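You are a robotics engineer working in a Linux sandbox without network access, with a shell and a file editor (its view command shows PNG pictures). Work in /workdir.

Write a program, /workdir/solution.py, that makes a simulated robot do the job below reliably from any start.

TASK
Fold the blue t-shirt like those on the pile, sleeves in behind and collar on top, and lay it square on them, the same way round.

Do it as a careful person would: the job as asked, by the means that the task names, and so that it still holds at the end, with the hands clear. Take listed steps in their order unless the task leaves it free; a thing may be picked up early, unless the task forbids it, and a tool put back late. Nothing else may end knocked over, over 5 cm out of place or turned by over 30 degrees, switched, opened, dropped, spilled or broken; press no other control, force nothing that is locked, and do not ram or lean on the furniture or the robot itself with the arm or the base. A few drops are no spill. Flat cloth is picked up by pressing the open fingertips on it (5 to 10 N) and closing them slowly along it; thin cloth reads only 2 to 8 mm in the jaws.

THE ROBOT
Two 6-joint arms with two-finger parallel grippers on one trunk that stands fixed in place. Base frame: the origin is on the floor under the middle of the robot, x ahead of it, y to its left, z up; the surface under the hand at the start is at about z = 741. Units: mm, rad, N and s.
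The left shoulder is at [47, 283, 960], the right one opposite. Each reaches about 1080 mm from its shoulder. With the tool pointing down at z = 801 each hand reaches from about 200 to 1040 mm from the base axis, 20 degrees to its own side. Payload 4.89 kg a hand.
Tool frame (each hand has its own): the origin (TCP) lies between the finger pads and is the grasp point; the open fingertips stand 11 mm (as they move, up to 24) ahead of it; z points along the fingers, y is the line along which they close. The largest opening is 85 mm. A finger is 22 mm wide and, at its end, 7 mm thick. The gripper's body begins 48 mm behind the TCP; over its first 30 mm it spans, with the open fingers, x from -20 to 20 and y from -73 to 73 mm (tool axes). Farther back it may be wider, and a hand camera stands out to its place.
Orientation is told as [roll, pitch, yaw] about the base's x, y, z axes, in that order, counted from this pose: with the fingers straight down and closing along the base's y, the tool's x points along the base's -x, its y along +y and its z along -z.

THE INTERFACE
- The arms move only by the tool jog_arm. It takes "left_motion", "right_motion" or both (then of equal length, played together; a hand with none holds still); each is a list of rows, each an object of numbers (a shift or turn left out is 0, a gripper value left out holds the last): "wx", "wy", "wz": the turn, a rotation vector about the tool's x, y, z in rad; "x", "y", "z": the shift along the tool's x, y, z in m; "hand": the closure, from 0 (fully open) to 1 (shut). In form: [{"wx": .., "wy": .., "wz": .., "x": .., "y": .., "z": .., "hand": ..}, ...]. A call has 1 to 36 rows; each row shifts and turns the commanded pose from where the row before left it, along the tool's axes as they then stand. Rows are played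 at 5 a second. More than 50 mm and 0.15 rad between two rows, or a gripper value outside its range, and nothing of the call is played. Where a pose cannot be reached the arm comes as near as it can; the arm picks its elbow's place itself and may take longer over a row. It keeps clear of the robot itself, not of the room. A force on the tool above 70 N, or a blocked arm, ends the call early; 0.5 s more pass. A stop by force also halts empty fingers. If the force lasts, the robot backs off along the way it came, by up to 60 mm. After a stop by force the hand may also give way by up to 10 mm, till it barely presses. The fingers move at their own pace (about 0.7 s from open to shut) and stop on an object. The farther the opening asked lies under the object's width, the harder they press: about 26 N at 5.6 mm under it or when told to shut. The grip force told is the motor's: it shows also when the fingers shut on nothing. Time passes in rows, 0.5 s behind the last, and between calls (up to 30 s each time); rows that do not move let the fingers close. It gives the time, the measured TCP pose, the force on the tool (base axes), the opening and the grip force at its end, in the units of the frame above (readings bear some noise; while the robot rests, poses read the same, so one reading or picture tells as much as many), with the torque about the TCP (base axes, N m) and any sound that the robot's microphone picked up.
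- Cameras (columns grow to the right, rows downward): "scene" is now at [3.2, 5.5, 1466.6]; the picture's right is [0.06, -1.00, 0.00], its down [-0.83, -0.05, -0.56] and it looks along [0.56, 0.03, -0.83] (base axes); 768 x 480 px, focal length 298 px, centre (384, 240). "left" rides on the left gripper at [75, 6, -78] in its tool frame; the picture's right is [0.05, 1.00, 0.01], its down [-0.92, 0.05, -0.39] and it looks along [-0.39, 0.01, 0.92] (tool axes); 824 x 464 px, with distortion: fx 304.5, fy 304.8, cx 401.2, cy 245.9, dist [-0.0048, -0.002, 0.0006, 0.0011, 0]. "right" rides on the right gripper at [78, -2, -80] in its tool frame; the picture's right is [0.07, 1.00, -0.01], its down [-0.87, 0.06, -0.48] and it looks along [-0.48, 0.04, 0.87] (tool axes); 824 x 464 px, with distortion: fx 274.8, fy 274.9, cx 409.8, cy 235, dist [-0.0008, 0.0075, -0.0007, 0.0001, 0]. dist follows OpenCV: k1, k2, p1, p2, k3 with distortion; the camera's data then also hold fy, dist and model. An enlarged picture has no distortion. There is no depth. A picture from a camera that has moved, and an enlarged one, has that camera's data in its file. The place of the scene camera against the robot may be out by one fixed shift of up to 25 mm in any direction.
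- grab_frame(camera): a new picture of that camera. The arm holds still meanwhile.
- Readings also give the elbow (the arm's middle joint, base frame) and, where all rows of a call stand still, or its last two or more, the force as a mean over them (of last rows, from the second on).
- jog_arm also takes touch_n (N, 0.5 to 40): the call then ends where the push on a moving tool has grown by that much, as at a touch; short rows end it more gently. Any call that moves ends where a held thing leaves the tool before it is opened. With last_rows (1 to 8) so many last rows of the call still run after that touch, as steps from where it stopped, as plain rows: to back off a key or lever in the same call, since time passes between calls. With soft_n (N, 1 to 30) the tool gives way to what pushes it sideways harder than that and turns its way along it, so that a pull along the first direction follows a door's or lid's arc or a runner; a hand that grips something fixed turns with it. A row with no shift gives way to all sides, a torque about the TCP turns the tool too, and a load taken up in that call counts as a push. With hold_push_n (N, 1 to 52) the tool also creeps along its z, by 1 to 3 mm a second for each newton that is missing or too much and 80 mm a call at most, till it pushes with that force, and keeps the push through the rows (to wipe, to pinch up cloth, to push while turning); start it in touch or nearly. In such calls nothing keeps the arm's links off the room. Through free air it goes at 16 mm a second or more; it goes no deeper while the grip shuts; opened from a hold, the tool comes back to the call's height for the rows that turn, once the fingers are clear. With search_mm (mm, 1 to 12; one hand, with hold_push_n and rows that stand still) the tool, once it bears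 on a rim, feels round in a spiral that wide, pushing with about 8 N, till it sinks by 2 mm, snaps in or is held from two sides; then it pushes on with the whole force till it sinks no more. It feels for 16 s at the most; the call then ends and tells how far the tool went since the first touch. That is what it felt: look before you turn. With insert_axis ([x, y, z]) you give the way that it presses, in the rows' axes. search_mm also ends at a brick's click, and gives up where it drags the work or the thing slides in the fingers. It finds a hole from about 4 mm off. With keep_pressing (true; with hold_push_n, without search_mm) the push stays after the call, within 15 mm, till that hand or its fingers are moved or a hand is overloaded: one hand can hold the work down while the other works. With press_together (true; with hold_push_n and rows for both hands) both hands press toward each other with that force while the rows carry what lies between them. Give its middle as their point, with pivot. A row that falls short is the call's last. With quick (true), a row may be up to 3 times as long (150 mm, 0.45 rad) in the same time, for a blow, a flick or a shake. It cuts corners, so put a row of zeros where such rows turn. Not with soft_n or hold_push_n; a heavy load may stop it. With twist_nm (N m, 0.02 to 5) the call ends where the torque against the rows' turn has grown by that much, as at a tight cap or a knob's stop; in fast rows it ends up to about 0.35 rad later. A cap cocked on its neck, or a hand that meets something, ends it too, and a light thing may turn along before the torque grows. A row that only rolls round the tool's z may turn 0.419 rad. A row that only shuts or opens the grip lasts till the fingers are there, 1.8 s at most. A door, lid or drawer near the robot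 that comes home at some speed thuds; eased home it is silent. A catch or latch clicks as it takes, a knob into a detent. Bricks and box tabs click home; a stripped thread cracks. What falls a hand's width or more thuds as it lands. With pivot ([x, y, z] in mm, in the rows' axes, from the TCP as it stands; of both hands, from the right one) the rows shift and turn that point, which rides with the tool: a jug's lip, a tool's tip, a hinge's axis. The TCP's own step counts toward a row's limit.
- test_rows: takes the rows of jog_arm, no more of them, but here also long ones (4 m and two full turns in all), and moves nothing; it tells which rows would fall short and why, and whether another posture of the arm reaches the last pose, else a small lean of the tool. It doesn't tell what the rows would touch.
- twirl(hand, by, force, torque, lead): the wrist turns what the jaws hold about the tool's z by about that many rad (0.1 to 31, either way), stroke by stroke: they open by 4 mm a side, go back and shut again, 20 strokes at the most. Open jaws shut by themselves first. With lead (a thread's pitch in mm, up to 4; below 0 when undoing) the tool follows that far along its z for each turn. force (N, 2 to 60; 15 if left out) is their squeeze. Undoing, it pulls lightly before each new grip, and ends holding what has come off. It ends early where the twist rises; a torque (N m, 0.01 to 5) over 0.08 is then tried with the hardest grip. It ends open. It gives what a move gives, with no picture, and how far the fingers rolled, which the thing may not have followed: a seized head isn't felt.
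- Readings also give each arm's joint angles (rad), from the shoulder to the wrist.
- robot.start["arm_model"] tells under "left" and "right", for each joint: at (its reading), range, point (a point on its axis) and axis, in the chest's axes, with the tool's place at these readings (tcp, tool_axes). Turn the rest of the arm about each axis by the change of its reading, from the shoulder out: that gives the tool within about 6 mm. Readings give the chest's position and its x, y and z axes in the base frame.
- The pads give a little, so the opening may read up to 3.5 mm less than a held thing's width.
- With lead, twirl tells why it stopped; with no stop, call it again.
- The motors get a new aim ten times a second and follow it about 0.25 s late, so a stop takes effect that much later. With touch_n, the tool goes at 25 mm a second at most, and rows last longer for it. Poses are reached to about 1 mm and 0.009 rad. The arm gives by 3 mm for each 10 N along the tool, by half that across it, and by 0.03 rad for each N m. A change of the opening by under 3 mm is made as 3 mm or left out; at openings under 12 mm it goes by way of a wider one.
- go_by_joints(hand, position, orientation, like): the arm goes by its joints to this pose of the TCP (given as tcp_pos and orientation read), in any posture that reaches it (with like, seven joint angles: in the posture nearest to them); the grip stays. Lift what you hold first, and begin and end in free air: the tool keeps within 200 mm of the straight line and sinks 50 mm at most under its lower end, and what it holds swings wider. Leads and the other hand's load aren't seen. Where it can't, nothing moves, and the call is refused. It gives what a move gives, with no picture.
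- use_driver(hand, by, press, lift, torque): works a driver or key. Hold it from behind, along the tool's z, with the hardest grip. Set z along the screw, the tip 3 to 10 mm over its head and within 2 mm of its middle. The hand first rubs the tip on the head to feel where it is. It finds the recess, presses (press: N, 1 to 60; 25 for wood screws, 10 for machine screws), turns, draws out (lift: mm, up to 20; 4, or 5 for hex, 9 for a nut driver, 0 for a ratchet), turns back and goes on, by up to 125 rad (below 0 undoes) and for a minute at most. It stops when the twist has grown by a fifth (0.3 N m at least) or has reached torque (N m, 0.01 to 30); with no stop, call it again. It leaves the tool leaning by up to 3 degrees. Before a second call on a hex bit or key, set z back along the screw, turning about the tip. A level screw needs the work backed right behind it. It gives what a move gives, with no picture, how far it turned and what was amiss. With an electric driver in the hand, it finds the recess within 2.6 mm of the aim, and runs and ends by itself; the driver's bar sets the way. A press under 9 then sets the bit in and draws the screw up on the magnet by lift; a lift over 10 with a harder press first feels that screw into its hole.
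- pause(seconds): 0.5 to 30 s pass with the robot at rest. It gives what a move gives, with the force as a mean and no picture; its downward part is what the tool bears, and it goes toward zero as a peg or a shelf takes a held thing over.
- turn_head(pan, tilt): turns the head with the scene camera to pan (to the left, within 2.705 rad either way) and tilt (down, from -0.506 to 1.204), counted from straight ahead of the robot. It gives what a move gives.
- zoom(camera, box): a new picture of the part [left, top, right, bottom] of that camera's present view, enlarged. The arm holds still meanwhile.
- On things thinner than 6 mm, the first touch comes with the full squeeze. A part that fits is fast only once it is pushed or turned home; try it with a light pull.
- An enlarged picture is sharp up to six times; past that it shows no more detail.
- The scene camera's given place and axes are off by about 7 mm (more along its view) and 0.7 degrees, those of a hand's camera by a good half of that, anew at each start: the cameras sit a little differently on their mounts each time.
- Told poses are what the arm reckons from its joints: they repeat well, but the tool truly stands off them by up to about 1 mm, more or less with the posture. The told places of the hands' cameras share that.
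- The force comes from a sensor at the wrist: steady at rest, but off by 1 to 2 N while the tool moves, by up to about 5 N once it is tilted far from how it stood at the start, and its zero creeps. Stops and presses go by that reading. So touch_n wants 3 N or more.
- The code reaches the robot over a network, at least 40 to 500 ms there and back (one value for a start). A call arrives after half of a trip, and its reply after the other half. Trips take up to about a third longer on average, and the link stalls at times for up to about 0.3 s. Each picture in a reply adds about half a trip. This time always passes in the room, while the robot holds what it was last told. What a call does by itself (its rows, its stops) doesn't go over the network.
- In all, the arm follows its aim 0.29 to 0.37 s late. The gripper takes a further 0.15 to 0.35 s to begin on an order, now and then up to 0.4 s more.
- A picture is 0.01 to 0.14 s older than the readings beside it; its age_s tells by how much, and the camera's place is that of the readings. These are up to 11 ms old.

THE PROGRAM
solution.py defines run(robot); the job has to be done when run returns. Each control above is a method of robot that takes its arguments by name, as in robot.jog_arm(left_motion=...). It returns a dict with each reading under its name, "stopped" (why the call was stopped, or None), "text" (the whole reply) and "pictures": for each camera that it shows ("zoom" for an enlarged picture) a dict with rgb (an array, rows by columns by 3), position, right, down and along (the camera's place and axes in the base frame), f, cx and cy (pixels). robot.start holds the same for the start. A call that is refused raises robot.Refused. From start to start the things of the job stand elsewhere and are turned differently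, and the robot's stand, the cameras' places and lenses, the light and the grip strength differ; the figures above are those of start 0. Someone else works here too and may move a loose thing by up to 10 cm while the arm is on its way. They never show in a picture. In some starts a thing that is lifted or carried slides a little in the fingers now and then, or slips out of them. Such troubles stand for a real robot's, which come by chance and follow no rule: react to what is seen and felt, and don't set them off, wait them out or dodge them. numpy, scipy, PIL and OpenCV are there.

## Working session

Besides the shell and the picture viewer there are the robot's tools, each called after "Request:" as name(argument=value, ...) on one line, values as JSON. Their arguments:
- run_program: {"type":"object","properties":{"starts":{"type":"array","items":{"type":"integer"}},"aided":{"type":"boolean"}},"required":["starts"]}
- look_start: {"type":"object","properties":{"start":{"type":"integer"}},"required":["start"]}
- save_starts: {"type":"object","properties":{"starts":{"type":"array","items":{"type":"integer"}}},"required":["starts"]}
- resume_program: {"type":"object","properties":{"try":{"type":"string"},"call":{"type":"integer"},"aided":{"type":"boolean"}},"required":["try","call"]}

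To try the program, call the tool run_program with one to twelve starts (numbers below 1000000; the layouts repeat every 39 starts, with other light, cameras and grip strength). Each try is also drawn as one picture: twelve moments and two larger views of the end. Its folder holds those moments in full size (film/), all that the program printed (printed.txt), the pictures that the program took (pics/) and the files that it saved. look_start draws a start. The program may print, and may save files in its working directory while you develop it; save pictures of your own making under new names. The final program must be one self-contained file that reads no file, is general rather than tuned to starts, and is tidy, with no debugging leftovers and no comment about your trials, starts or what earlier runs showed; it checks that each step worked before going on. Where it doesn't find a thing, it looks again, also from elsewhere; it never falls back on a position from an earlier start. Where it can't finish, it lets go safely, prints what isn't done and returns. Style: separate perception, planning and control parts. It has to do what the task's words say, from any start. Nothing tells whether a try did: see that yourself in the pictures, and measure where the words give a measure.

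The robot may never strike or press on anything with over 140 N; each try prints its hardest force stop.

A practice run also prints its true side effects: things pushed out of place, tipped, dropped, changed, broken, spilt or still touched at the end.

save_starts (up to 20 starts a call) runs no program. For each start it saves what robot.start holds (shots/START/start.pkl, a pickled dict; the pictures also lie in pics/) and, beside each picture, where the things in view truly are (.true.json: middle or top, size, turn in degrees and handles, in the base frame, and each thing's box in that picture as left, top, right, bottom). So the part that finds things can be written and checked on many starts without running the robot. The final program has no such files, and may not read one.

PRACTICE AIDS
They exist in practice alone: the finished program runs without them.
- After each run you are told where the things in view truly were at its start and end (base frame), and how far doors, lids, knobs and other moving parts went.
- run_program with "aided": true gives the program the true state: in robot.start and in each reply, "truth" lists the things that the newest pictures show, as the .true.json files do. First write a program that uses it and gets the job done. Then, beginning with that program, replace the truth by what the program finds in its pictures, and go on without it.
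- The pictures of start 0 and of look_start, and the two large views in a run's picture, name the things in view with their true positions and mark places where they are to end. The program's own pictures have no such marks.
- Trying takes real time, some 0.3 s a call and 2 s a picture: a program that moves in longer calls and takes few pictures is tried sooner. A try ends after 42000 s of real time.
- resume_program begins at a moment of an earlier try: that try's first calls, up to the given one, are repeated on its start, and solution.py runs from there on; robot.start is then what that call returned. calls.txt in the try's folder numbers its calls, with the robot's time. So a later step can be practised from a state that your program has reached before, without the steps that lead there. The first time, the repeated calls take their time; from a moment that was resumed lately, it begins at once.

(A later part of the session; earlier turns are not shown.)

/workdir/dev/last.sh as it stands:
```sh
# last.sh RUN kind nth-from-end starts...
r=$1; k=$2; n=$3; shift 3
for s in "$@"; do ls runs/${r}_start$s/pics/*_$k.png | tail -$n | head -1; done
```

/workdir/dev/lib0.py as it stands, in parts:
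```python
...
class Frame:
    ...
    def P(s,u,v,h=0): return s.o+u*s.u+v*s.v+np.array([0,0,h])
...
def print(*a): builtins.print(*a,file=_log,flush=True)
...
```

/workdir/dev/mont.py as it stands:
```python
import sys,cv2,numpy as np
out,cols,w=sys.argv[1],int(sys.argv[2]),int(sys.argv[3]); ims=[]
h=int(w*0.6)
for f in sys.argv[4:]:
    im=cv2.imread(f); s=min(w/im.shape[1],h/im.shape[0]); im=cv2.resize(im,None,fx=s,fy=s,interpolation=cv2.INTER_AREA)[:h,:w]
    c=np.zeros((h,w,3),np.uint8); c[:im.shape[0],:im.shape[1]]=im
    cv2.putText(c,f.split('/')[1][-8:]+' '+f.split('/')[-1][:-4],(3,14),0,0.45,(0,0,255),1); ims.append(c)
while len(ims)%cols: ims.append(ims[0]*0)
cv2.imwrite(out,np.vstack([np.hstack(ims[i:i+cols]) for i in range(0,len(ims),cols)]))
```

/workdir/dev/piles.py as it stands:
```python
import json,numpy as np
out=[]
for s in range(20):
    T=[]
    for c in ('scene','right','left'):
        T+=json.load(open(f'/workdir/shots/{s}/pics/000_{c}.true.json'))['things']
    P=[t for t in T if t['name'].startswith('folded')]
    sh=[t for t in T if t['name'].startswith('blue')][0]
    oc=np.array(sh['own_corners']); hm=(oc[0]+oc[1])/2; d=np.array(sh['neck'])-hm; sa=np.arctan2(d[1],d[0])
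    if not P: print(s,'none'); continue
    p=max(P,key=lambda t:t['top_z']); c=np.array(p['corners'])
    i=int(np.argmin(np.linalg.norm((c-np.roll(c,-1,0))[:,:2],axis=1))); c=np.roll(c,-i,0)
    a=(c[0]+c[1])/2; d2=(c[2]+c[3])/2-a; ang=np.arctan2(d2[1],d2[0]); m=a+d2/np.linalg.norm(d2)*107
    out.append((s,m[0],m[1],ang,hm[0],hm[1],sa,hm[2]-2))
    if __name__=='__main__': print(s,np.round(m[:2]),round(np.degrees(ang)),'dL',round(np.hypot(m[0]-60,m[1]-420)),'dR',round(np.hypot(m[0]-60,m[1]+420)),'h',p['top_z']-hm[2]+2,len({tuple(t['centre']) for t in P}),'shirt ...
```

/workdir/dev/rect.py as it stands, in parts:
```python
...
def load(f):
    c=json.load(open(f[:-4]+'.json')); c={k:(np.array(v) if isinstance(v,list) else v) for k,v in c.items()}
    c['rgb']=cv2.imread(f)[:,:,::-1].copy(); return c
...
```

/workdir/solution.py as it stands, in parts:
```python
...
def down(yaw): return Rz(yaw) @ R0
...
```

View /tmp/m.png

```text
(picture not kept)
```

```bash
cd /workdir; for s in 5 0 18; do grep TRUTH runs/012_start$s/log.txt | sed -n 4,5p | sed 's/\.0//g'; grep -E '^(lift|lay)' runs/012_start$s/log.txt | cut -c1-230; done; python3 - <<'E'
import pickle
d=pickle.load(open('/workdir/shots/0/start.pkl','rb'))
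print(d['arm_model'])
E
```

```text
TRUTH own [[81, 13, 9], [82, -19, 13], [30, 52, 19], [28, -61, 9]] neck [104, -2, 1] corners [[-107, -87, 11], [105, -80, 19], [104, 80, 22], [-102, 87, 12]] top 28
TRUTH own [[62, 19, 113], [61, -24, 125], [8, 48, 146], [8, -60, 154]] neck [79, -8, 123] corners [[-64, -97, 67], [77, -90, 147], [74, 80, 138], [-50, 77, 56]] top 174
lift       t=76.6 rt=1026 | l [556.3, 11.6, 904.7] [-0.8, 0.0, -0.332] F[-4.8, -1.9, 1.7] gap 5.3 gf 14.1 | r [511.5, -118.1, 904.0] [0.791, 0.007, -0.332] F[0.3, 1.7, -2.0] gap 7.6 gf 79.2 None
lay        t=81.6 rt=1141 | l [549.8, -233.6, 813.4] [-0.801, -0.003, -0.223] F[-6.3, -1.4, 2.1] gap 5.3 gf 14.1 | r [518.4, -369.0, 812.3] [0.798, 0.0, -0.223] F[-1.4, 1.8, 0.5] gap 7.6 gf 79.7 None
TRUTH own [[90, 5, 10], [90, -24, 11], [18, 60, 13], [21, -55, 9]] neck [107, 0, 6] corners [[-100, 82, 12], [-98, -82, 30], [103, -83, 26], [95, 83, 22]] top 38
TRUTH own [[73, 20, 121], [70, -26, 126], [-4, 57, 156], [1, -51, 149]] neck [83, 4, 132] corners [[-47, 79, 65], [-58, -86, 64], [85, -77, 165], [97, 54, 148]] top 175
lift       t=81.8 rt=978 | l [533.9, 23.0, 907.0] [-0.798, -0.002, 0.195] F[2.2, -1.2, 0.7] gap 7.7 gf 5.3 | r [560.4, -109.7, 906.2] [0.794, -0.002, 0.185] F[2.1, 5.0, 0.1] gap 7.1 gf 23.7 None
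lay        t=88.3 rt=1134 | l [435.0, -310.3, 812.5] [-0.806, 0.0, 0.237] F[1.8, -2.8, 1.0] gap 7.7 gf 5.3 | r [467.6, -444.7, 812.1] [0.798, -0.004, 0.243] F[1.3, 5.0, 1.5] gap 7.1 gf 23.5 None
TRUTH own [[89, 14, 15], [97, -18, 17], [21, 65, 18], [38, -61, 11]] neck [107, -7, 14] corners [[-105, 83, 11], [-96, -83, 19], [99, -83, 26], [101, 83, 20]] top 39
TRUTH own [[74, 18, 129], [82, -20, 138], [5, 62, 145], [16, -59, 149]] neck [85, -5, 139] corners [[-33, 86, 39], [-31, -81, 42], [80, -79, 167], [81, 77, 159]] top 173
lift       t=76.2 rt=911 | l [507.4, 30.6, 900.5] [-0.791, 0.002, 0.721] F[1.7, -1.1, 2.2] gap 7.6 gf 4.6 | r [598.0, -72.5, 899.9] [0.801, 0.0, 0.728] F[-1.7, 2.1, 2.5] gap 8.1 gf 3.8 None
lay        t=82.0 rt=1087 | l [525.9, -248.4, 805.8] [-0.8, -0.004, 0.597] F[1.4, -1.0, 3.3] gap 7.6 gf 5.6 | r [603.5, -363.2, 805.8] [0.799, 0.005, 0.604] F[-1.4, 2.5, 3.7] gap 8.1 gf 4.0 None
{'left': {'at': [0.0925, -0.04259, 0.0, 1.88757, 1.84499, 1.57027, 0.09268], 'range': [[-2.96706, 2.96706], [-1.65806, 1.95477], [0.0, 0.0], [0.03491, 2.86234], [-1.15192, 4.76475], [-2.96706, 2.96706], [-3.05433, 3.05433]], 'point': [[60.0, 420.0, 0.0], [47.3, 282.6, 0.0], [47.3, 282.6, 0.0], [41.3, 414.7, 424.6], [417.1, 379.8, 318.5], [405.3, 253.4, 318.5], [504.9, 244.1, 218.5]], 'axis': [[0.0, 0.0, -1.0], [0.0924, 0.9957, 0.0], [0.0, 0.0, 0.0], [0.0924, 0.9957, 0.0], [-0.0924, -0.9957, 0.0], [0.9957, -0.0924, 0.0001], [0.0, 0.0005, 1.0]], 'slides': [False, False, False, False, False, False, False], 'tcp': [504.9, 244.0, 76.5], 'tool_axes': [[-1.0, -0.0002, 0.0], [-0.0002, 1.0, -0.0005], [0.0, -0.0005, -1.0]]}, 'right': {'at': [0.06737, 0.17261, 0.0, 1.63939, 1.81148, 1.57115, 0.06737], 'range': [[-2.96706, 2.96706], [-1.65806, 1.95477], [0.0, 0.0], [0.03491, 2.86234],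 [-1.15192, 4.76475], [-2.96706, 2.96706], [-3.05433, 3.05433]], 'point': [[60.0, -420.0, 0.0], [50.7, -282.3, 0.0], [50.7, -282.3, 0.0], [132.4, -408.1, 418.7], [512.2, -382.5, 325.1], [503.6, -255.8, 325.1], [603.3, -249.1, 225.0]], 'axis': [[0.0, 0.0, 1.0], [-0.0673, 0.9977, 0.0], [0.0, 0.0, 0.0], [-0.0673, 0.9977, 0.0], [0.0673, -0.9977, 0.0], [-0.9977, -0.0673, 0.0005], [-0.0005, -0.0003, -1.0]], 'slides': [False, False, False, False, False, False, False], 'tcp': [603.3, -249.1, 83.0], 'tool_axes': [[-1.0, 0.0001, 0.0005], [0.0001, 1.0, -0.0003], [-0.0005, -0.0003, -1.0]]}}
```

```bash
cd /workdir; cat > dev/kin.py <<'E'
import numpy as np, pickle, itertools
from scipy.spatial.transform import Rotation as Rot
UP=np.array([0,0,1.])
def unit(v): return v/np.linalg.norm(v,axis=-1,keepdims=True)
def dot(a,b): return (a*b).sum(-1)
class Arm:
    def __init__(s,start,hand):
        m=start['arm_model'][hand]; P=np.array(m['point']); A=np.array(m['axis']); n=A[1]
        flat=lambda d:np.linalg.norm(d-n*(d@n))
        s.base=P[0]+start['chest position']
        s.side=(P[5]-P[0])@n; s.upper=flat(P[3]-P[1]); s.fore=flat(P[4]-P[3])
        d=np.array(m['tcp'])-P[5]; s.link=abs(d@A[5]); s.tool=abs(d@A[6])
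    def solve(s,p,R):
        z=R[...,2]; W=p-s.tool*z; d=W-s.base; r=np.hypot(d[...,0],d[...,1])
        yaw=np.arctan2(d[...,1],d[...,0])-np.arcsin(np.clip(s.side/r,-1,1))
        e=np.stack([np.cos(yaw),np.sin(yaw),0*yaw],-1); n=np.cross(UP,e)
        a=unit(np.cross(z,n)); W2=W-s.link*a; W1=W2-s.side*n
        x,h=dot(W1-s.base,e),(W1-s.base)[...,2]; span=np.hypot(x,h)
        lift=np.arctan2(h,x)+np.arccos(np.clip((span**2+s.upper**2-s.fore**2)/(2*span*s.upper),-1,1))
        E=s.base+s.upper*(e*np.cos(lift)[...,None]+UP*np.sin(lift)[...,None])
        roll=np.arctan2(dot(np.cross(-a,R[...,0]),z),dot(-a,R[...,0]))
        i=n*np.sign(s.side); B=s.base+0*e
        segs=[(B,B+150*i,65,3),(B+138*i,E+138*i,52,7),(E+150*i,E,62,3),(E,W1,44,7),(W1-15*i,W2,42,3),(W2-20*a,W,42,3),(W-20*z,p-90*z,42,4),
              (p-70*z-45*R[...,1],p-70*z+45*R[...,1],28,3),(p-80*z+85*R[...,0],p-80*z+85*R[...,0],25,1)]
        balls=np.stack([u+(v-u)*f for u,v,_,k in segs for f in np.linspace(0,1,k)],-2)
        rad=np.array([r for _,_,r,k in segs for _ in range(k)])
        return dict(span=span*np.sign(x),roll=roll,bend=np.arccos(dot(z,n)),balls=balls,rad=rad,E=E,yaw=yaw)
def gap(a,b):
    d=np.linalg.norm(a['balls'][...,:,None,:]-b['balls'][...,None,:,:],axis=-1)-a['rad'][:,None]-b['rad']
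    return d.min((-1,-2))
def grip_R(out,along,tilt,beta,cam):
    z=-out*np.sin(tilt)-UP*np.cos(tilt)
    z2=z*np.cos(beta)+along*np.sin(beta); x=(along*np.cos(beta)-z*np.sin(beta))*cam
    return np.stack([x,np.cross(z2,x),z2],-1)
if __name__=='__main__':
    import sys; sys.path.insert(0,'/workdir/dev')
    from piles import out as piles
    st=pickle.load(open('/workdir/shots/0/start.pkl','rb')); print([k for k in st])
    A={h:Arm(st,h) for h in ('left','right')}
    for h in A:
        r=A[h].solve(np.array(st[h+'_tcp_pos']),np.diag([-1.,1,-1])); print(vars(A[h]),r['roll'],r['E'],r['yaw'],r['span'])
    for s,x,y,ang,*_,z in piles:
        u=np.array([np.cos(ang),np.sin(ang),0]); v=np.cross(UP,u); c=np.array([x,y,z+40]); res=[]
        for sig in (1,-1):
            C={}
            for h,sg in (('left',sig),('right',-sig)):
                opts=list(itertools.product((.8,.65,.5),np.arange(-1,1.01,.1),(1,-1)))
                R=np.array([grip_R(v*sg,u,*o) for o in opts])[:,None]
                tips=np.array([c+u*a+v*sg*b+UP*k for a,b,k in ((-60,55,130),(35,55,16),(35,115,16))])
                R=R+np.zeros((1,3,1,1)); r=A[h].solve(tips-24*R[...,2],R)
                ok=(r['span'].max(1)<800)&(r['span'].min(1)>180)&(np.abs(r['roll']).max(1)<2.9)&(np.ptp(r['roll'],axis=1)<2)&(r['balls'][:,1,-1,2]-25>z+40+30)
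                cost=np.array([abs(o[1])+(.8-o[0]) for o in opts])
                C[h]=[(cost[i],opts[i],dict(balls=r['balls'][i],rad=r['rad']),r['span'][i].max(),r['roll'][i,1]) for i in np.argsort(cost) if ok[i]]
            pairs=sorted(((a[0]+b[0],i,j) for i,a in enumerate(C['left']) for j,b in enumerate(C['right'])))
            for k,i,j in pairs:
                a,b=C['left'][i],C['right'][j]; g=gap(a[2],b[2]).min()
                if g>30: res.append('sig %d L%s sp %.0f ro %.1f R%s sp %.0f gap %.0f'%(sig,np.round(a[1],2).tolist(),a[3],a[4],np.round(b[1],2).tolist(),b[3],g)); break
        print(s,round(np.degrees(ang)),*res,sep=' | ')
E
python3 dev/kin.py
```

```text
['stopped', 'text', 'time', 'left_tcp_pos', 'left_orientation', 'left_contact_force', 'left_moment', 'left_finger_gap', 'left_finger_force', 'left_joint angles', 'left_elbow', 'right_tcp_pos', 'right_orientation', 'right_contact_force', 'right_moment', 'right_finger_gap', 'right_finger_force', 'right_joint angles', 'right_elbow', 'chest position', 'chest axes', 'head pan, tilt', 'pictures', 'arm_model']
{'base': array([ 59.9, 420. , 960.1]), 'side': np.float64(-133.9779), 'upper': np.float64(424.9890535298845), 'fore': np.float64(392.04701162418047), 'link': np.float64(100.01607999999997), 'tool': np.float64(242.0047)} -0.09221074610530204 [  41.80265256  421.6735158  1384.70026022] -0.09221074610530205 480.1929035576247
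{'base': array([  59.9, -420. ,  960.1]), 'side': np.float64(133.96806), 'upper': np.float64(425.0243766534451), 'fore': np.float64(392.00045870233237), 'link': np.float64(100.04264999999994), 'tool': np.float64(242.04814000000002)} 0.06697915287059344 [ 132.39381558 -415.13715155 1378.8680983 ] 0.06697915287059344 557.7094971629524
0 | 14 | sig 1 L[0.8, -0.0, 1.0] sp 561 ro 1.9 R[0.8, -0.0, 1.0] sp 437 gap 48
1 | -33 | sig 1 L[0.8, 0.4, -1.0] sp 797 ro -0.6 R[0.8, -0.0, 1.0] sp 396 gap 109
2 | -57 | sig 1 L[0.8, 0.4, -1.0] sp 792 ro 0.1 R[0.8, -0.1, -1.0] sp 219 gap 126 | sig -1 L[0.8, 0.5, 1.0] sp 792 ro -2.8 R[0.65, -0.0, -1.0] sp 675 gap 32
3 | 4 | sig 1 L[0.8, -0.0, 1.0] sp 599 ro 2.3 R[0.8, -0.0, 1.0] sp 474 gap 126
4 | 59 | sig 1 L[0.8, -0.3, -1.0] sp 603 ro -1.9 R[0.8, 0.1, 1.0] sp 585 gap 30
5 | -13 | sig 1 L[0.8, -0.0, 1.0] sp 613 ro 2.7 R[0.8, -0.0, 1.0] sp 346 gap 126 | sig -1 L[0.5, 0.9, 1.0] sp 797 ro 2.7 R[0.8, -0.0, 1.0] sp 595 gap 59
6 | 77 | sig 1 L[0.8, -0.5, -1.0] sp 625 ro -2.0 R[0.8, -0.0, 1.0] sp 666 gap 40 | sig -1 L[0.65, -1.0, -1.0] sp 785 ro -2.2 R[0.8, -0.5, -1.0] sp 256 gap 83
7 | 0 | sig 1 L[0.8, -0.0, 1.0] sp 678 ro 2.3 R[0.8, -0.0, 1.0] sp 487 gap 126
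8 | -51 | sig 1 L[0.8, 0.3, -1.0] sp 794 ro -0.1 R[0.8, -0.0, 1.0] sp 223 gap 116
9 | -5 | sig 1 L[0.8, -0.0, 1.0] sp 622 ro 2.4 R[0.8, -0.0, 1.0] sp 401 gap 126
10 | 10 | sig 1 L[0.8, -0.0, 1.0] sp 772 ro 2.0 R[0.8, -0.0, 1.0] sp 623 gap 125
11 | -50 | sig 1 L[0.8, 0.1, 1.0] sp 789 ro -2.8 R[0.8, -0.1, -1.0] sp 216 gap 126 | sig -1 L[0.8, 0.4, -1.0] sp 792 ro 0.0 R[0.65, 0.1, -1.0] sp 649 gap 32
12 | -67 | sig 1 L[0.8, 0.9, 1.0] sp 782 ro 2.8 R[0.8, -0.3, -1.0] sp 234 gap 129 | sig -1 L[0.8, 0.5, 1.0] sp 798 ro -2.7 R[0.5, -0.0, -1.0] sp 611 gap 33
13 | 25 | sig 1 L[0.8, -0.3, 1.0] sp 607 ro 1.8 R[0.8, -0.0, 1.0] sp 492 gap 30
14 | -71 | sig 1 L[0.8, 1.0, 1.0] sp 775 ro 2.8 R[0.8, -0.4, -1.0] sp 229 gap 132 | sig -1 L[0.65, 0.3, -1.0] sp 789 ro 0.3 R[0.5, -0.0, -1.0] sp 619 gap 35
15 | -41 | sig 1 L[0.8, -0.0, -1.0] sp 785 ro -0.1 R[0.8, -0.0, 1.0] sp 250 gap 119
16 | 67 | sig 1 L[0.8, -0.8, -1.0] sp 654 ro -2.0 R[0.8, -0.0, 1.0] sp 583 gap 46
17 | -69 | sig -1 L[0.8, 1.0, 1.0] sp 793 ro -2.4 R[0.8, -0.0, 1.0] sp 688 gap 39
18 | 34 | sig 1 L[0.8, -0.0, 1.0] sp 568 ro 1.7 R[0.8, -0.0, 1.0] sp 592 gap 124
19 | 0 | sig 1 L[0.8, -0.0, 1.0] sp 713 ro 2.2 R[0.8, -0.0, 1.0] sp 503 gap 126
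```

```bash
cd /workdir; python3 dev/mont.py /tmp/m.png 2 824 $(bash dev/last.sh 012 right 1 5 0) shots/3/pics/000_left.png shots/3/pics/000_right.png; python3 - <<'E'
import pickle,numpy as np
from scipy.spatial.transform import Rotation as Rot
for s in range(0,20,2):
    d=pickle.load(open(f'/workdir/shots/{s}/start.pkl','rb')); o=[]
    for h in ('left','right'):
        c=d['pictures'][h]; R=np.diag([-1,1,-1.])
        o+=[np.round(R@(np.array(c['position'])-d[h+'_tcp_pos'])),np.round(R@c['along'],2),round(c['f']),round(c['cy'])]
    print(s,*o,round(d['pictures']['scene']['f']),d['head pan, tilt'])
E
```

```text
0 [ 76.   7. -79.] [-0.39  0.01  0.92] 304 246 [ 78.  -1. -80.] [-0.48  0.04  0.88] 275 235 298 [0.061, 0.981]
2 [ 81.  -2. -84.] [-0.37 -0.01  0.93] 316 222 [ 76.  -4. -82.] [-0.39  0.02  0.92] 286 243 336 [-0.129, 0.922]
4 [ 75.   5. -79.] [-0.36 -0.07  0.93] 287 231 [ 79.   0. -78.] [-0.42 -0.05  0.9 ] 264 234 288 [0.649, 0.873]
6 [ 84.  -4. -80.] [-0.5  -0.06  0.87] 281 227 [ 81.   6. -83.] [-0.4  -0.05  0.92] 288 231 332 [0.044, 0.901]
8 [ 80.   7. -83.] [-0.48  0.03  0.87] 297 224 [ 85.  -5. -84.] [-0.36  0.02  0.93] 284 231 314 [-0.403, 0.864]
10 [ 76.   4. -82.] [-0.47 -0.05  0.88] 278 233 [ 76.  -0. -82.] [-0.49  0.02  0.87] 300 233 359 [-0.258, 0.908]
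12 [ 83.   5. -81.] [-0.42 -0.06  0.9 ] 276 236 [ 78.  -0. -80.] [-0.47 -0.03  0.88] 285 218 368 [0.15, 0.925]
14 [ 85.  -3. -81.] [-0.39 -0.02  0.92] 299 237 [ 85.  -4. -84.] [-0.35 -0.02  0.94] 268 228 321 [0.044, 0.892]
16 [ 82.   2. -80.] [-0.46  0.05  0.89] 284 225 [ 82.   5. -82.] [-0.42 -0.04  0.91] 274 228 305 [-0.093, 0.977]
18 [ 83.  -4. -83.] [-0.45  0.06  0.89] 287 239 [ 81.   4. -85.] [-0.43  0.01  0.9 ] 286 239 293 [0.019, 0.967]
```

View /tmp/m.png

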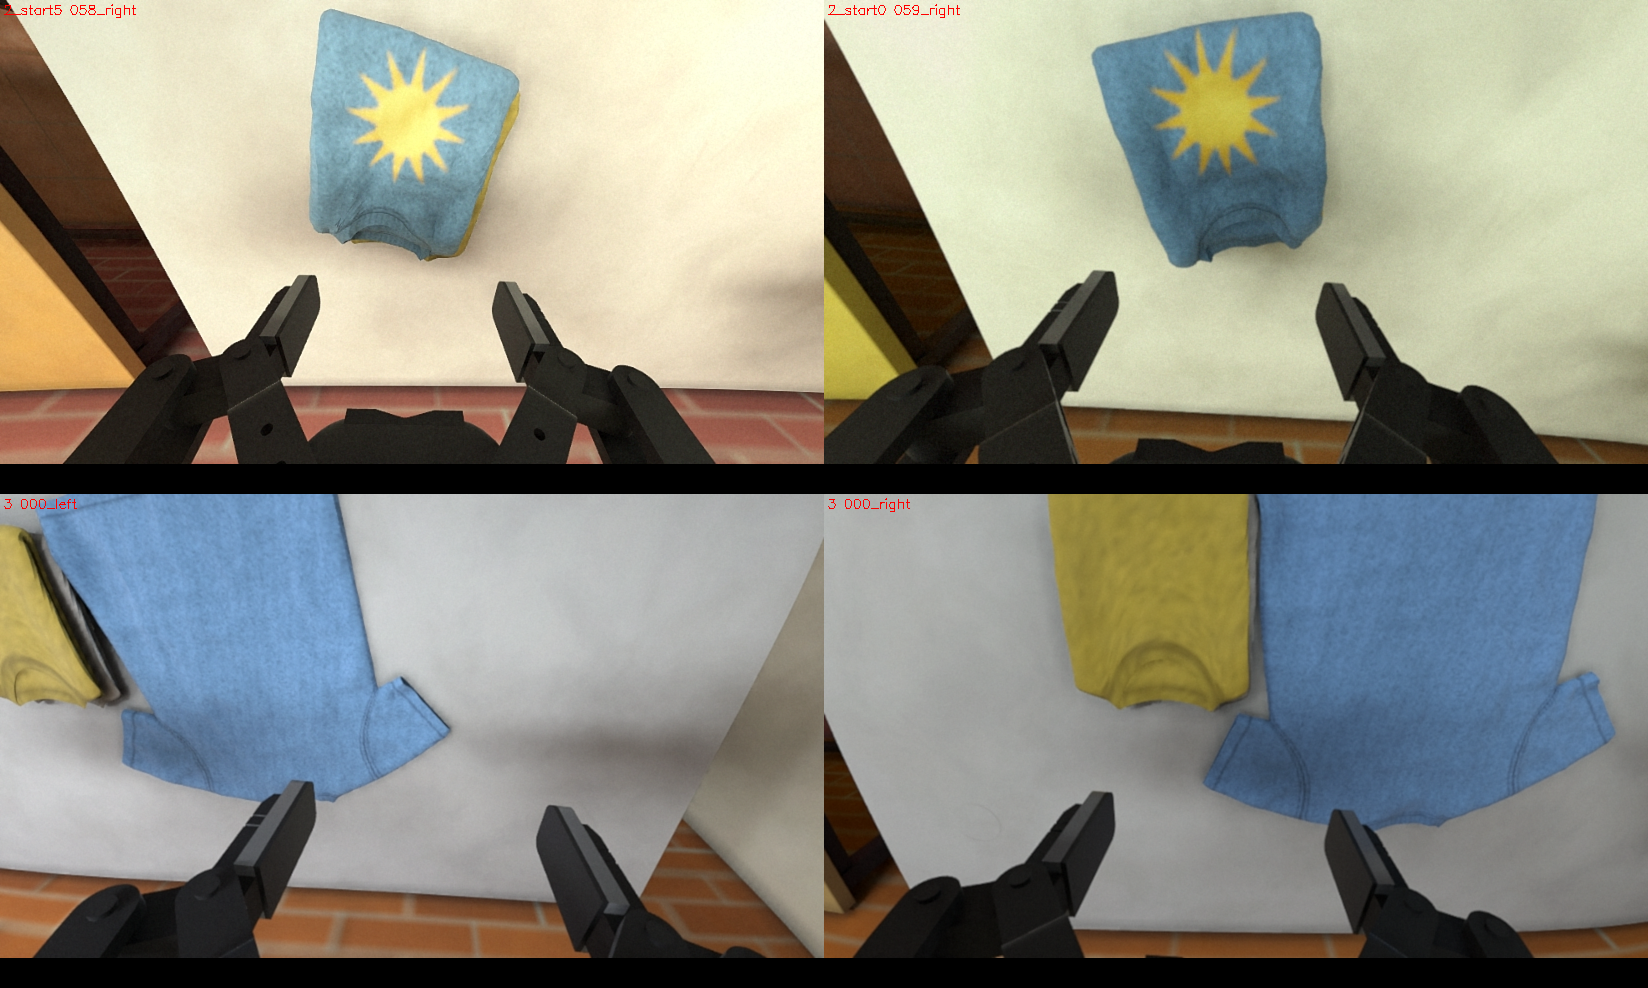

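```bash
cd /workdir; mkdir -p src; cat > src/a_geometry.py <<'E'
"""Fold the blue t-shirt and lay it on the pile of folded ones.

The shirt lies on its front. Both hands fold its sides in with the sleeves, then its collar end
down to the hem. One hand turns the packet on the table; both take it by its sides, carry it to
the pile and lay it down, fold first. A hand camera looks from above before and after each step.

Lengths are in mm, angles in rad and forces in N, all in the robot's base frame.
"""
from collections import namedtuple
from itertools import product

import cv2
import numpy as np
from scipy.spatial.transform import Rotation

HANDS = ("left", "right")
UP = np.array([0.0, 0.0, 1.0])
NOMINAL_TABLE_Z = 741.0
FULL_GAP = 85.0
FINGER_WIDTH = 22.0
FINGER_THICKNESS = 7.0


class Unfinished(Exception):
    """The job cannot go on; the message tells why."""


# ------------------------------------------------------------------------------------ geometry

def unit(vector):
    return vector / np.linalg.norm(vector, axis=-1, keepdims=True)


def dot(a, b):
    return (a * b).sum(-1)


def wrap(angle):
    return (angle + np.pi) % (2 * np.pi) - np.pi


def rotation(vector):
    return Rotation.from_rotvec(vector).as_matrix()


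def turn_between(axes, other):
    """The rotation vector, in the first axes, that leads to the other axes."""
    return Rotation.from_matrix(axes.T @ other).as_rotvec()


class Frame:
    """A level frame on a garment: u points to the collar, v to the left of that."""

    def __init__(self, origin, angle):
        self.origin = np.array(origin, float)
        self.angle = angle
        self.u = np.array([np.cos(angle), np.sin(angle), 0.0])
        self.v = np.array([-np.sin(angle), np.cos(angle), 0.0])

    def point(self, u, v, height=0.0):
        return self.origin + u * self.u + v * self.v + height * UP

    def shifted(self, u, v, height=0.0):
        return Frame(self.point(u, v, height), self.angle)

    def toward(self, other, share):
        return Frame(self.origin + share * (other.origin - self.origin),
                     self.angle + share * wrap(other.angle - self.angle))

    def local(self, points):
        """The u and the v of points."""
        return (points - self.origin) @ self.u, (points - self.origin) @ self.v


Pose = namedtuple("Pose", "tcp axes gap")


def tip_lead(gap):
    """How far the fingertips stand ahead of the TCP at an opening."""
    return np.interp(gap, [0, 20, 40, 60, 75, 85], [24, 23.7, 22, 18.5, 14.5, 11])


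def pointing_down(yaw):
    return rotation(UP * yaw) @ np.diag([-1.0, 1.0, -1.0])


def tips_at(point, axes, gap):
    """The pose with the middle between the fingertips at a point."""
    return Pose(point - axes[:, 2] * tip_lead(gap), axes, gap)


def tips_of(pose):
    return pose.tcp + pose.axes[:, 2] * tip_lead(pose.gap)


def to_finger(side, axes, gap):
    """From the middle between the fingertips to the one that lies toward `side`."""
    return axes[:, 1] * np.sign(axes[:, 1] @ side) * gap / 2


def finger_at(point, side, axes, gap):
    """The pose with the fingertip that lies toward `side` at a point."""
    return tips_at(point - to_finger(side, axes, gap), axes, gap)


def finger_of(pose, side):
    return tips_of(pose) + to_finger(side, pose.axes, pose.gap)


Posture = namedtuple("Posture", "span roll zero_roll balls radii")


class ArmModel:
    """Closed-form kinematics of one arm, elbow up, with its links as a chain of balls."""

    MAX_SPAN, MIN_SPAN, MAX_ROLL = 808.0, 175.0, 2.95
    HAND_BALLS = 8

    def __init__(self, start, hand):
        model = start["arm_model"][hand]
        points, axes = np.array(model["point"]), np.array(model["axis"])
        to_tool = np.array(model["tcp"]) - points[5]
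        self.base = points[0] + start["chest position"]
        self.offset = (points[5] - points[0]) @ axes[1]
        self.upper = np.linalg.norm(np.cross(points[3] - points[1], axes[1]))
        self.fore = np.linalg.norm(np.cross(points[4] - points[3], axes[1]))
        self.link, self.tool = abs(to_tool @ axes[5]), abs(to_tool @ axes[6])

    def posture(self, tcp, axes):
        """The arm at a tool pose, or at an array of them. `span` is from shoulder to wrist."""
        x, y, z = axes[..., 0], axes[..., 1], axes[..., 2]
        flange = tcp - self.tool * z
        dx, dy, _ = np.moveaxis(flange - self.base, -1, 0)
        yaw = np.arctan2(dy, dx) - np.arcsin(np.clip(self.offset / np.hypot(dx, dy), -1, 1))
        ahead = np.stack([np.cos(yaw), np.sin(yaw), 0 * yaw], -1)
        across = np.cross(UP, ahead)
        back = unit(np.cross(across, z))
        knuckle = flange + self.link * back
        wrist = knuckle - self.offset * across
        out, up = dot(wrist - self.base, ahead), dot(wrist - self.base, UP)
        span = np.hypot(out, up)
        cosine = (span ** 2 + self.upper ** 2 - self.fore ** 2) / (2 * span * self.upper)
        slope = (np.arctan2(up, out) + np.arccos(np.clip(cosine, -1, 1)))[..., None]
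        elbow = self.base + self.upper * (ahead * np.cos(slope) + UP * np.sin(slope))
        base, inward = self.base + 0 * ahead, across * np.sign(self.offset)
        palm, camera = tcp - 70 * z, tcp - 80 * z + 85 * x
        links = [(base, base + 150 * inward, 65, 3),
                 (base + 138 * inward, elbow + 138 * inward, 52, 7),
                 (elbow + 150 * inward, elbow, 62, 3),
                 (elbow, wrist, 44, 7),
                 (wrist - 15 * inward, knuckle, 42, 3),
                 (knuckle + 20 * back, flange, 42, 3),
                 (flange - 20 * z, tcp - 90 * z, 42, 4),
                 (palm - 42 * y, palm + 42 * y, 26, 3),
                 (camera, camera, 25, 1)]
        balls = [a + (b - a) * share for a, b, _, n in links for share in np.linspace(0, 1, n)]
        radii = [radius for _, _, radius, n in links for _ in range(n)]
        roll = np.arctan2(dot(np.cross(back, x), z), dot(back, x))
        return Posture(span, roll, back, np.stack(balls, -2), np.array(radii, float))

    def within_reach(self, pose):
        """The pose, leant about the fingertips toward the shoulder as far as the reach needs."""
        tips = tips_of(pose)
        hinge = unit(np.cross(UP, self.base - tips))
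        for lean in np.arange(0, 0.8, 0.01):
            leant = tips_at(tips, rotation(hinge * lean) @ pose.axes, pose.gap)
            if self.posture(leant.tcp, leant.axes).span <= self.MAX_SPAN + 4:
                return leant
        return pose

    def way(self, start, goal, steps):
        """Poses along a straight line on which the last joint stays within its range."""
        rolls = [self.posture(pose.tcp, pose.axes).roll for pose in (start, goal)]
        poses = []
        for share in np.linspace(0, 1, steps + 1)[1:]:
            tcp = start.tcp + share * (goal.tcp - start.tcp)
            z = unit(start.axes[:, 2] + share * (goal.axes[:, 2] - start.axes[:, 2]))
            zero_roll = self.posture(tcp, np.column_stack([z, z, z])).zero_roll
            x = rotation(z * np.interp(share, [0, 1], rolls)) @ zero_roll
            poses.append(Pose(tcp, np.column_stack([x, np.cross(z, x), z]), goal.gap))
        return poses


E
cat > src/b_perception.py <<'E'
# ---------------------------------------------------------------------------------- perception

def project(picture, points):
    """The columns and rows at which a picture shows points; -1 behind the camera."""
    rays = points - np.array(picture["position"])
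    depth = rays @ picture["along"]
    x, y = (rays @ picture[axis] / np.maximum(depth, 1.0) for axis in ("right", "down"))
    k1, k2, p1, p2, k3 = picture.get("dist", [0.0] * 5)
    r2 = x * x + y * y
    radial = 1 + k1 * r2 + k2 * r2 ** 2 + k3 * r2 ** 3
    column = picture["f"] * (x * radial + 2 * p1 * x * y + p2 * (r2 + 2 * x * x))
    row = picture.get("fy", picture["f"]) * (y * radial + p1 * (r2 + 2 * y * y) + 2 * p2 * x * y)
    in_front = (depth > 1.0) & (r2 < 4.0)
    return (np.where(in_front, column + picture["cx"] - 0.5, -1).astype(np.float32),
            np.where(in_front, row + picture["cy"] - 0.5, -1).astype(np.float32))


class TopView:
    """A picture laid onto the level plane through `centre`, its cells sorted by colour.

    Colours count against that of the table, the palest thing in view, so a cast drops out.
    Cells behind one of the `balls` (pairs of centre and radius) count as not seen.
    """

    def __init__(self, picture, centre, radius, balls=(), cells=400):
        steps = np.linspace(-radius, radius, cells)
        self.cell = steps[1] - steps[0]
        self.points = centre + np.stack(np.meshgrid(steps, steps, [0.0]), -1)[:, :, 0]
        columns, rows = project(picture, self.points)
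        image = cv2.GaussianBlur(np.asarray(picture["rgb"], np.float32), (0, 0), 0.8)
        self.rgb = cv2.remap(image, columns, rows, cv2.INTER_LINEAR) + 4
        self.seen = ((columns >= 0) & (columns <= image.shape[1] - 1)
                     & (rows >= 0) & (rows <= image.shape[0] - 1))
        rays = unit(self.points - picture["position"])
        for ball, size in balls:
            offset = ball - picture["position"]
            self.seen &= rays @ offset < np.sqrt(max(offset @ offset - size ** 2, 0.0))
        paleness = self.rgb.min(-1) * self.seen
        pale = paleness >= (np.percentile(paleness[self.seen], 88) if self.seen.any() else 0)
        red, green, blue = np.moveaxis(np.log(self.rgb / np.median(self.rgb[pale], 0)), -1, 0)
        self.shade = green
        self.blue = self.seen & (blue - red > 0.27) & (blue > -1.3)
        self.yellow = self.seen & (green - blue > 0.33) & (red - green < 0.33) & (red > -1.3)
        self.table = self.seen & (abs(blue - red) < 0.15) & (green > -0.5)

    def outlines(self, mask):
        """The outlines of a mask's patches, the largest first."""
        mask = cv2.morphologyEx(mask.astype(np.uint8), cv2.MORPH_OPEN, np.ones((3, 3), np.uint8))
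        contours = cv2.findContours(mask, cv2.RETR_EXTERNAL, cv2.CHAIN_APPROX_NONE)[0]
        found = [Outline(self.points[c[:, 0, 1], c[:, 0, 0]]) for c in contours if len(c) > 20]
        return sorted(found, key=lambda outline: -outline.area)

    def depth_in(self, outline):
        """For each cell, how far it lies inside an outline; negative outside."""
        corners = np.round((outline.points - self.points[0, 0])[:, :2] / self.cell)
        inside = cv2.fillPoly(np.zeros(self.seen.shape, np.uint8), [corners.astype(np.int32)], 1)
        return self.cell * (cv2.distanceTransform(inside, cv2.DIST_L2, 5)
                            - cv2.distanceTransform(1 - inside, cv2.DIST_L2, 5))

    def share_around(self, outline, mask, near, far):
        depth = self.depth_in(outline)
        return mask[(depth < -near) & (depth > -far)].mean()

    def shows_all_of(self, outline):
        low, high = self.points[2, 2, :2], self.points[-3, -3, :2]
        within = ((outline.points[:, :2] > low) & (outline.points[:, :2] < high)).all()
        return within and self.share_around(outline, self.seen, 0, 3 * self.cell) > 0.99

    def shirt(self):
        """The outline of the blue shirt, however it is folded, or None."""
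        return next((o for o in self.outlines(self.blue) if o.area > 15e3), None)

    def pile(self):
        """The outline of the pile's top shirt, a compact patch with table around it, or None."""
        return next((o for o in self.outlines(self.yellow)
                     if 15e3 < o.area < 80e3 and o.radius < 220
                     and self.share_around(o, self.table, 25, 50) > 0.4), None)

    def contradicts(self, outline, margin):
        """Whether bare table shows where an outline was."""
        return (self.table & (self.depth_in(outline) > margin)).sum() * self.cell ** 2 > 900


Box = namedtuple("Box", "frame length width")


class Outline:
    """The edge of a garment as seen from above."""

    def __init__(self, points):
        self.points = points
        moments = cv2.moments(points[:, :2].astype(np.float32))
        self.area = max(moments["m00"], 1.0)
        self.centre = np.array([moments["m10"] / self.area, moments["m01"] / self.area,
                                points[0, 2]])
        self.radius = np.linalg.norm(points - self.centre, axis=1).max()

    def farthest(self, direction):
        return self.points[np.argmax(self.points @ direction)]

    def mirror_angle(self):
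        """The direction, up to half a turn, of the line about which it is most symmetric."""
        angles = np.radians(np.arange(360))
        extent = ((self.points - self.centre)[:, :2] @ [np.cos(angles), np.sin(angles)]).max(0)
        errors = [np.abs(extent - extent[(k - np.arange(360)) % 360]).mean() for k in range(360)]
        return np.radians(np.argmin(errors) / 2)

    def edge(self, frame):
        """Distance and slant of the middle part of the edge that a frame's u points to."""
        u, v = frame.local(self.points)
        stations = v.min() + np.ptp(v) * np.linspace(0.15, 0.85, 15)
        reach = [u[abs(v - station) < 4].max() for station in stations]
        return np.mean(reach), -np.arctan(np.polyfit(stations, reach, 1)[0])

    def box(self, angle):
        """The rectangle along its edges, with the collar end near the direction `angle`."""
        for _ in range(4):
            edges = [self.edge(Frame(self.centre, angle + k * np.pi / 2)) for k in range(4)]
            (collar, left, end, right), slants = zip(*edges)
            angle += np.average(slants[1:], weights=[collar + end, left + right, collar + end])
        frame = Frame(self.centre, angle).shifted((collar - end) / 2, (left - right) / 2)
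        return Box(frame, collar + end, left + right)

    def overhang(self, box):
        """How far it sticks out of a rectangle."""
        u, v = box.frame.local(self.points)
        return max(abs(u).max() - box.length / 2, abs(v).max() - box.width / 2)


def hem_corner(outline, frame, side):
    return outline.farthest(side * frame.v - frame.u)


def sleeve_direction(frame, side):
    """The line that halves the angle of a sleeve's outer corner."""
    return unit(side * frame.v + 0.2 * frame.u)


def flat_shirt_frame(outline):
    """The frame of the shirt lying open, with its origin in the middle of the hem."""
    frame = Frame(outline.centre, outline.mirror_angle())
    sleeves = (outline.farthest(frame.v) + outline.farthest(-frame.v)) / 2
    if frame.local(sleeves)[0] < 0:
        frame = Frame(outline.centre, wrap(frame.angle + np.pi))
    return Frame((hem_corner(outline, frame, 1) + hem_corner(outline, frame, -1)) / 2, frame.angle)


def collar_scores(view, outline):
    """For the four ways round of a folded shirt: its box, and how plainly a collar shows."""
    def blurred(size):
        return cv2.GaussianBlur(view.shade, (0, 0), size / view.cell)

    seams = np.maximum(blurred(4.0) - blurred(1.5), 0)
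    inside = view.depth_in(outline) > 10
    angle = np.radians(cv2.minAreaRect(outline.points[:, :2].astype(np.float32))[2])
    scored = []
    for quarter in range(4):
        box = outline.box(angle + quarter * np.pi / 2)
        u, v = box.frame.local(view.points)
        neckline = inside & (np.hypot(u - box.length / 2, v) < 0.35 * box.width)
        scored.append((np.sqrt((seams[neckline] ** 2).mean()) * box.length / box.width, box))
    return sorted(scored, key=lambda pair: -pair[0])


E
cat > src/c_planning.py <<'E'
# ------------------------------------------------------------------------------------ planning

def rest_pose(hand):
    """High up and to the side, where the arm hides nothing from the scene camera."""
    return Pose(np.array([440.0, 350.0 if hand == "left" else -350.0, 1130.0]),
                pointing_down(0.0), FULL_GAP)


def viewing_pose(picture, pose, centre, radius, yaw):
    """Where a hand's camera sees a circle between its picture's upper edge and its fingers.

    `picture` is any picture of that camera, and `pose` the hand's pose when it was taken.
    """
    camera = pose.axes.T @ (picture["position"] - pose.tcp)
    along = pose.axes.T @ picture["along"]
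    upper_edge = np.arctan2(-along[0], along[2]) - np.arctan(picture["cy"] / picture["f"])
    fingers = np.arctan((camera[0] - FINGER_WIDTH / 2) / (tip_lead(FULL_GAP) - camera[2]))
    height = radius / np.tan((fingers - upper_edge) / 2)
    axes = pointing_down(yaw) @ rotation([0, (fingers + upper_edge) / 2, 0])
    return Pose(centre + UP * height - axes @ camera, axes, FULL_GAP)


# The inner finger presses on `point`, the outer one beyond the edge, toward `out`. The pinched
# edge is taken to `goal`, and the fingers leave over it at the height `brush`.
Pinch = namedtuple("Pinch", "point out axes gap goal brush")


def pinch_axes(yaw, out, lean):
    return rotation(np.cross(UP, out) * lean) @ pointing_down(yaw)


def hand_toward(direction):
    return "left" if direction[1] > 0 else "right"


def side_fold(outline, frame, side, width, deeper):
    """The pinches that fold in what lies beyond one side of a strip of that width."""
    out = side * frame.v
    raised = 0 if side > 0 else 7

    def pinch(point, line, height):
        u, v = frame.local(point)
        return Pinch(frame.point(u, v), out, pinch_axes(frame.angle, out, 0.04), 38 + deeper,
                     frame.point(u, 2 * side * line - v, 16 + height), 10 + height)

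    u, v = frame.local(outline.points)
    beyond = side * v > width / 2 + 22
    upper, lower = beyond & (u > 0.5 * u.max()), beyond & (u < 0.25 * u.max())
    pinches = {}
    if upper.any():
        along = sleeve_direction(frame, side)
        cuff = max(outline.points[upper], key=lambda point: point @ along)
        pinches[hand_toward(out)] = pinch(cuff - along * (29 + deeper), width / 2 + 9, raised)
    if lower.any():
        corner = max(outline.points[lower], key=lambda point: point @ (out - frame.u))
        pinches[hand_toward(-out)] = pinch(corner + 22 * frame.u - out * (26 + deeper),
                                           width / 2 - 2, 0)
    return pinches


def half_fold(outline, strip, deeper):
    """The pinches that take the strip's shoulders down to its hem."""
    frame, bite = strip.frame, 28 + deeper
    spread = strip.width / 2 - 20
    u, v = frame.local(outline.points)
    shoulders = np.mean([u[abs(v - side * spread) < 4].max() for side in (1, -1)])
    pinches = {}
    for side in (1, -1):
        pinches[hand_toward(side * frame.v)] = Pinch(
            frame.point(shoulders - bite, side * spread), frame.u,
            pinch_axes(frame.angle - side * np.pi / 2, frame.u, 0.08), bite + 16,
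            frame.point(bite + 4 - strip.length / 2, side * spread, 30), 24)
    return pinches


def closing_path(pressed, pinch):
    """The outer finger sweeps the edge up against the inner one, which stays in place."""
    inner = finger_of(pressed, -pinch.out)
    gaps = [*np.linspace(pinch.gap, 0, 8)[1:], 0]
    return [finger_at(inner, -pinch.out, pressed.axes, gap) for gap in gaps]


def folding_path(pinch, rise, steps):
    """Half an ellipse over the fold line, flat enough not to pull on what stays lying."""
    start = pinch.point + 3 * UP
    chord = pinch.goal - start
    top = UP * rise * np.linalg.norm(chord[:2]) / 2
    return [tips_at(start + chord * (1 - np.cos(t)) / 2 + top * np.sin(t), pinch.axes, 0)
            for t in np.linspace(0, np.pi, steps + 1)[1:]]


def brushing_path(pose, onward, z):
    """The jaws open, and the trailing finger strokes the upturned edge flat at the height z."""
    gap, start = 26, finger_of(pose, -onward)
    low = np.array([start[0], start[1], z])
    opening = [finger_at(start, -onward, pose.axes, g)._replace(gap=gap) for g in (0, gap / 2, gap)]
    stroke = [low + onward * step for step in (0, 10, 20, 30)] + [low + onward * 35 + UP * 45]
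    return opening + [finger_at(point, -onward, pose.axes, gap) for point in stroke]


def turning_path(model, start, goal):
    """Open fingertips, one behind the other on the packet, take it from one frame to another."""
    def path(yaw, turn):
        steps = int(max(abs(turn) / 0.13, np.linalg.norm(goal.origin - start.origin) / 20)) + 2
        return [tips_at(start.toward(goal, share).origin, pointing_down(yaw + turn * share),
                        FULL_GAP) for share in np.linspace(0, 1, steps)]

    def cost(poses):
        rolls = np.unwrap([model.posture(pose.tcp, pose.axes).roll for pose in poses])
        return max(abs(rolls).max(), model.MAX_ROLL - 0.1), len(poses)

    turn = wrap(goal.angle - start.angle)
    yaws = start.angle + np.pi / 2, start.angle - np.pi / 2
    turns = turn, turn - np.copysign(2 * np.pi, turn)
    return min((path(*choice) for choice in product(yaws, turns)), key=cost)


class SideGrip(namedtuple("SideGrip", "side tilt skew camera")):
    """A hold on a long side of the packet, one finger under it and one on top.

    The hand leans outward by `tilt`, and along the packet by `skew`, which leaves the pads'
    plane as it is and lets a far arm reach. `camera` tells which end the camera is turned to.
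    """

    AHEAD = 33.0  # from the packet's middle toward the collar, whose end is the limp one
    DEPTH = 36.0

    def axes(self, frame):
        inward = -self.side * frame.v * np.sin(self.tilt) - UP * np.cos(self.tilt)
        z = inward * np.cos(self.skew) + frame.u * np.sin(self.skew)
        x = (frame.u * np.cos(self.skew) - inward * np.sin(self.skew)) * self.camera
        return np.column_stack([x, np.cross(z, x), z])

    def pose(self, frame, width, depth=DEPTH, gap=0.0, height=0.0):
        """The lower finger skims the frame's plane, `depth` inside the packet's edge."""
        axes = self.axes(frame)
        skim = 1 + FINGER_THICKNESS * abs(axes[2, 1]) + FINGER_WIDTH / 2 * abs(axes[2, 0])
        point = frame.point(self.AHEAD + 12 * np.sin(self.skew),
                            self.side * (width / 2 - depth), height + skim)
        return finger_at(point, self.side * frame.v, axes, gap)

    def hover(self, frame, width):
        return self.pose(frame, width, -25, 58, 90)

    def taking_path(self, frame, width):
        """The lower finger slides under the edge while the upper one comes straight down."""
        def depth(gap):
            return self.DEPTH - gap * np.cos(self.tilt)

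        path = [self.pose(frame, width, min(-14, depth(58)), 58, h) for h in (50, 30, 15, 5, 0)]
        for gap in (58, 52, 46, 40, 33, 26, 19, 12, 6, 0, 0):
            path.append(self.pose(frame, width, depth(gap), gap)._replace(gap=max(gap - 6, 0)))
        return path

    def leaving_path(self, frame, width):
        opening = [self.pose(frame, width, gap=gap)._replace(gap=40) for gap in (0, 20, 40)]
        out = [self.pose(frame, width, self.DEPTH - step, 40) for step in (12, 24, 36, 48, 60)]
        return opening + out + [self.pose(frame, width, self.DEPTH - 68, 40, 50)]


def landing_frames(goal):
    """The trailing fold touches down first, and the rest is drawn out flat from it."""
    steps = (-90, 135), (-85, 115), (-72, 99), (-56, 85), (-41, 70), (-27, 55), (-14, 39), \
        (-5, 24), (0, 10)
    return [goal.shifted(u, 0, height) for u, height in steps]


def carrying_frames(start, goal, steps):
    """Up from the table, and across to where the landing begins."""
    over = landing_frames(goal)[0]
    lifted = start.shifted(-25, 0, over.origin[2] - start.origin[2])
    return ([start.toward(lifted, share) for share in np.linspace(0, 1, steps // 2 + 1)[1:]],
            [lifted.toward(over, share) for share in np.linspace(0, 1, steps + 1)[1:]])


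class CarryPlanner:
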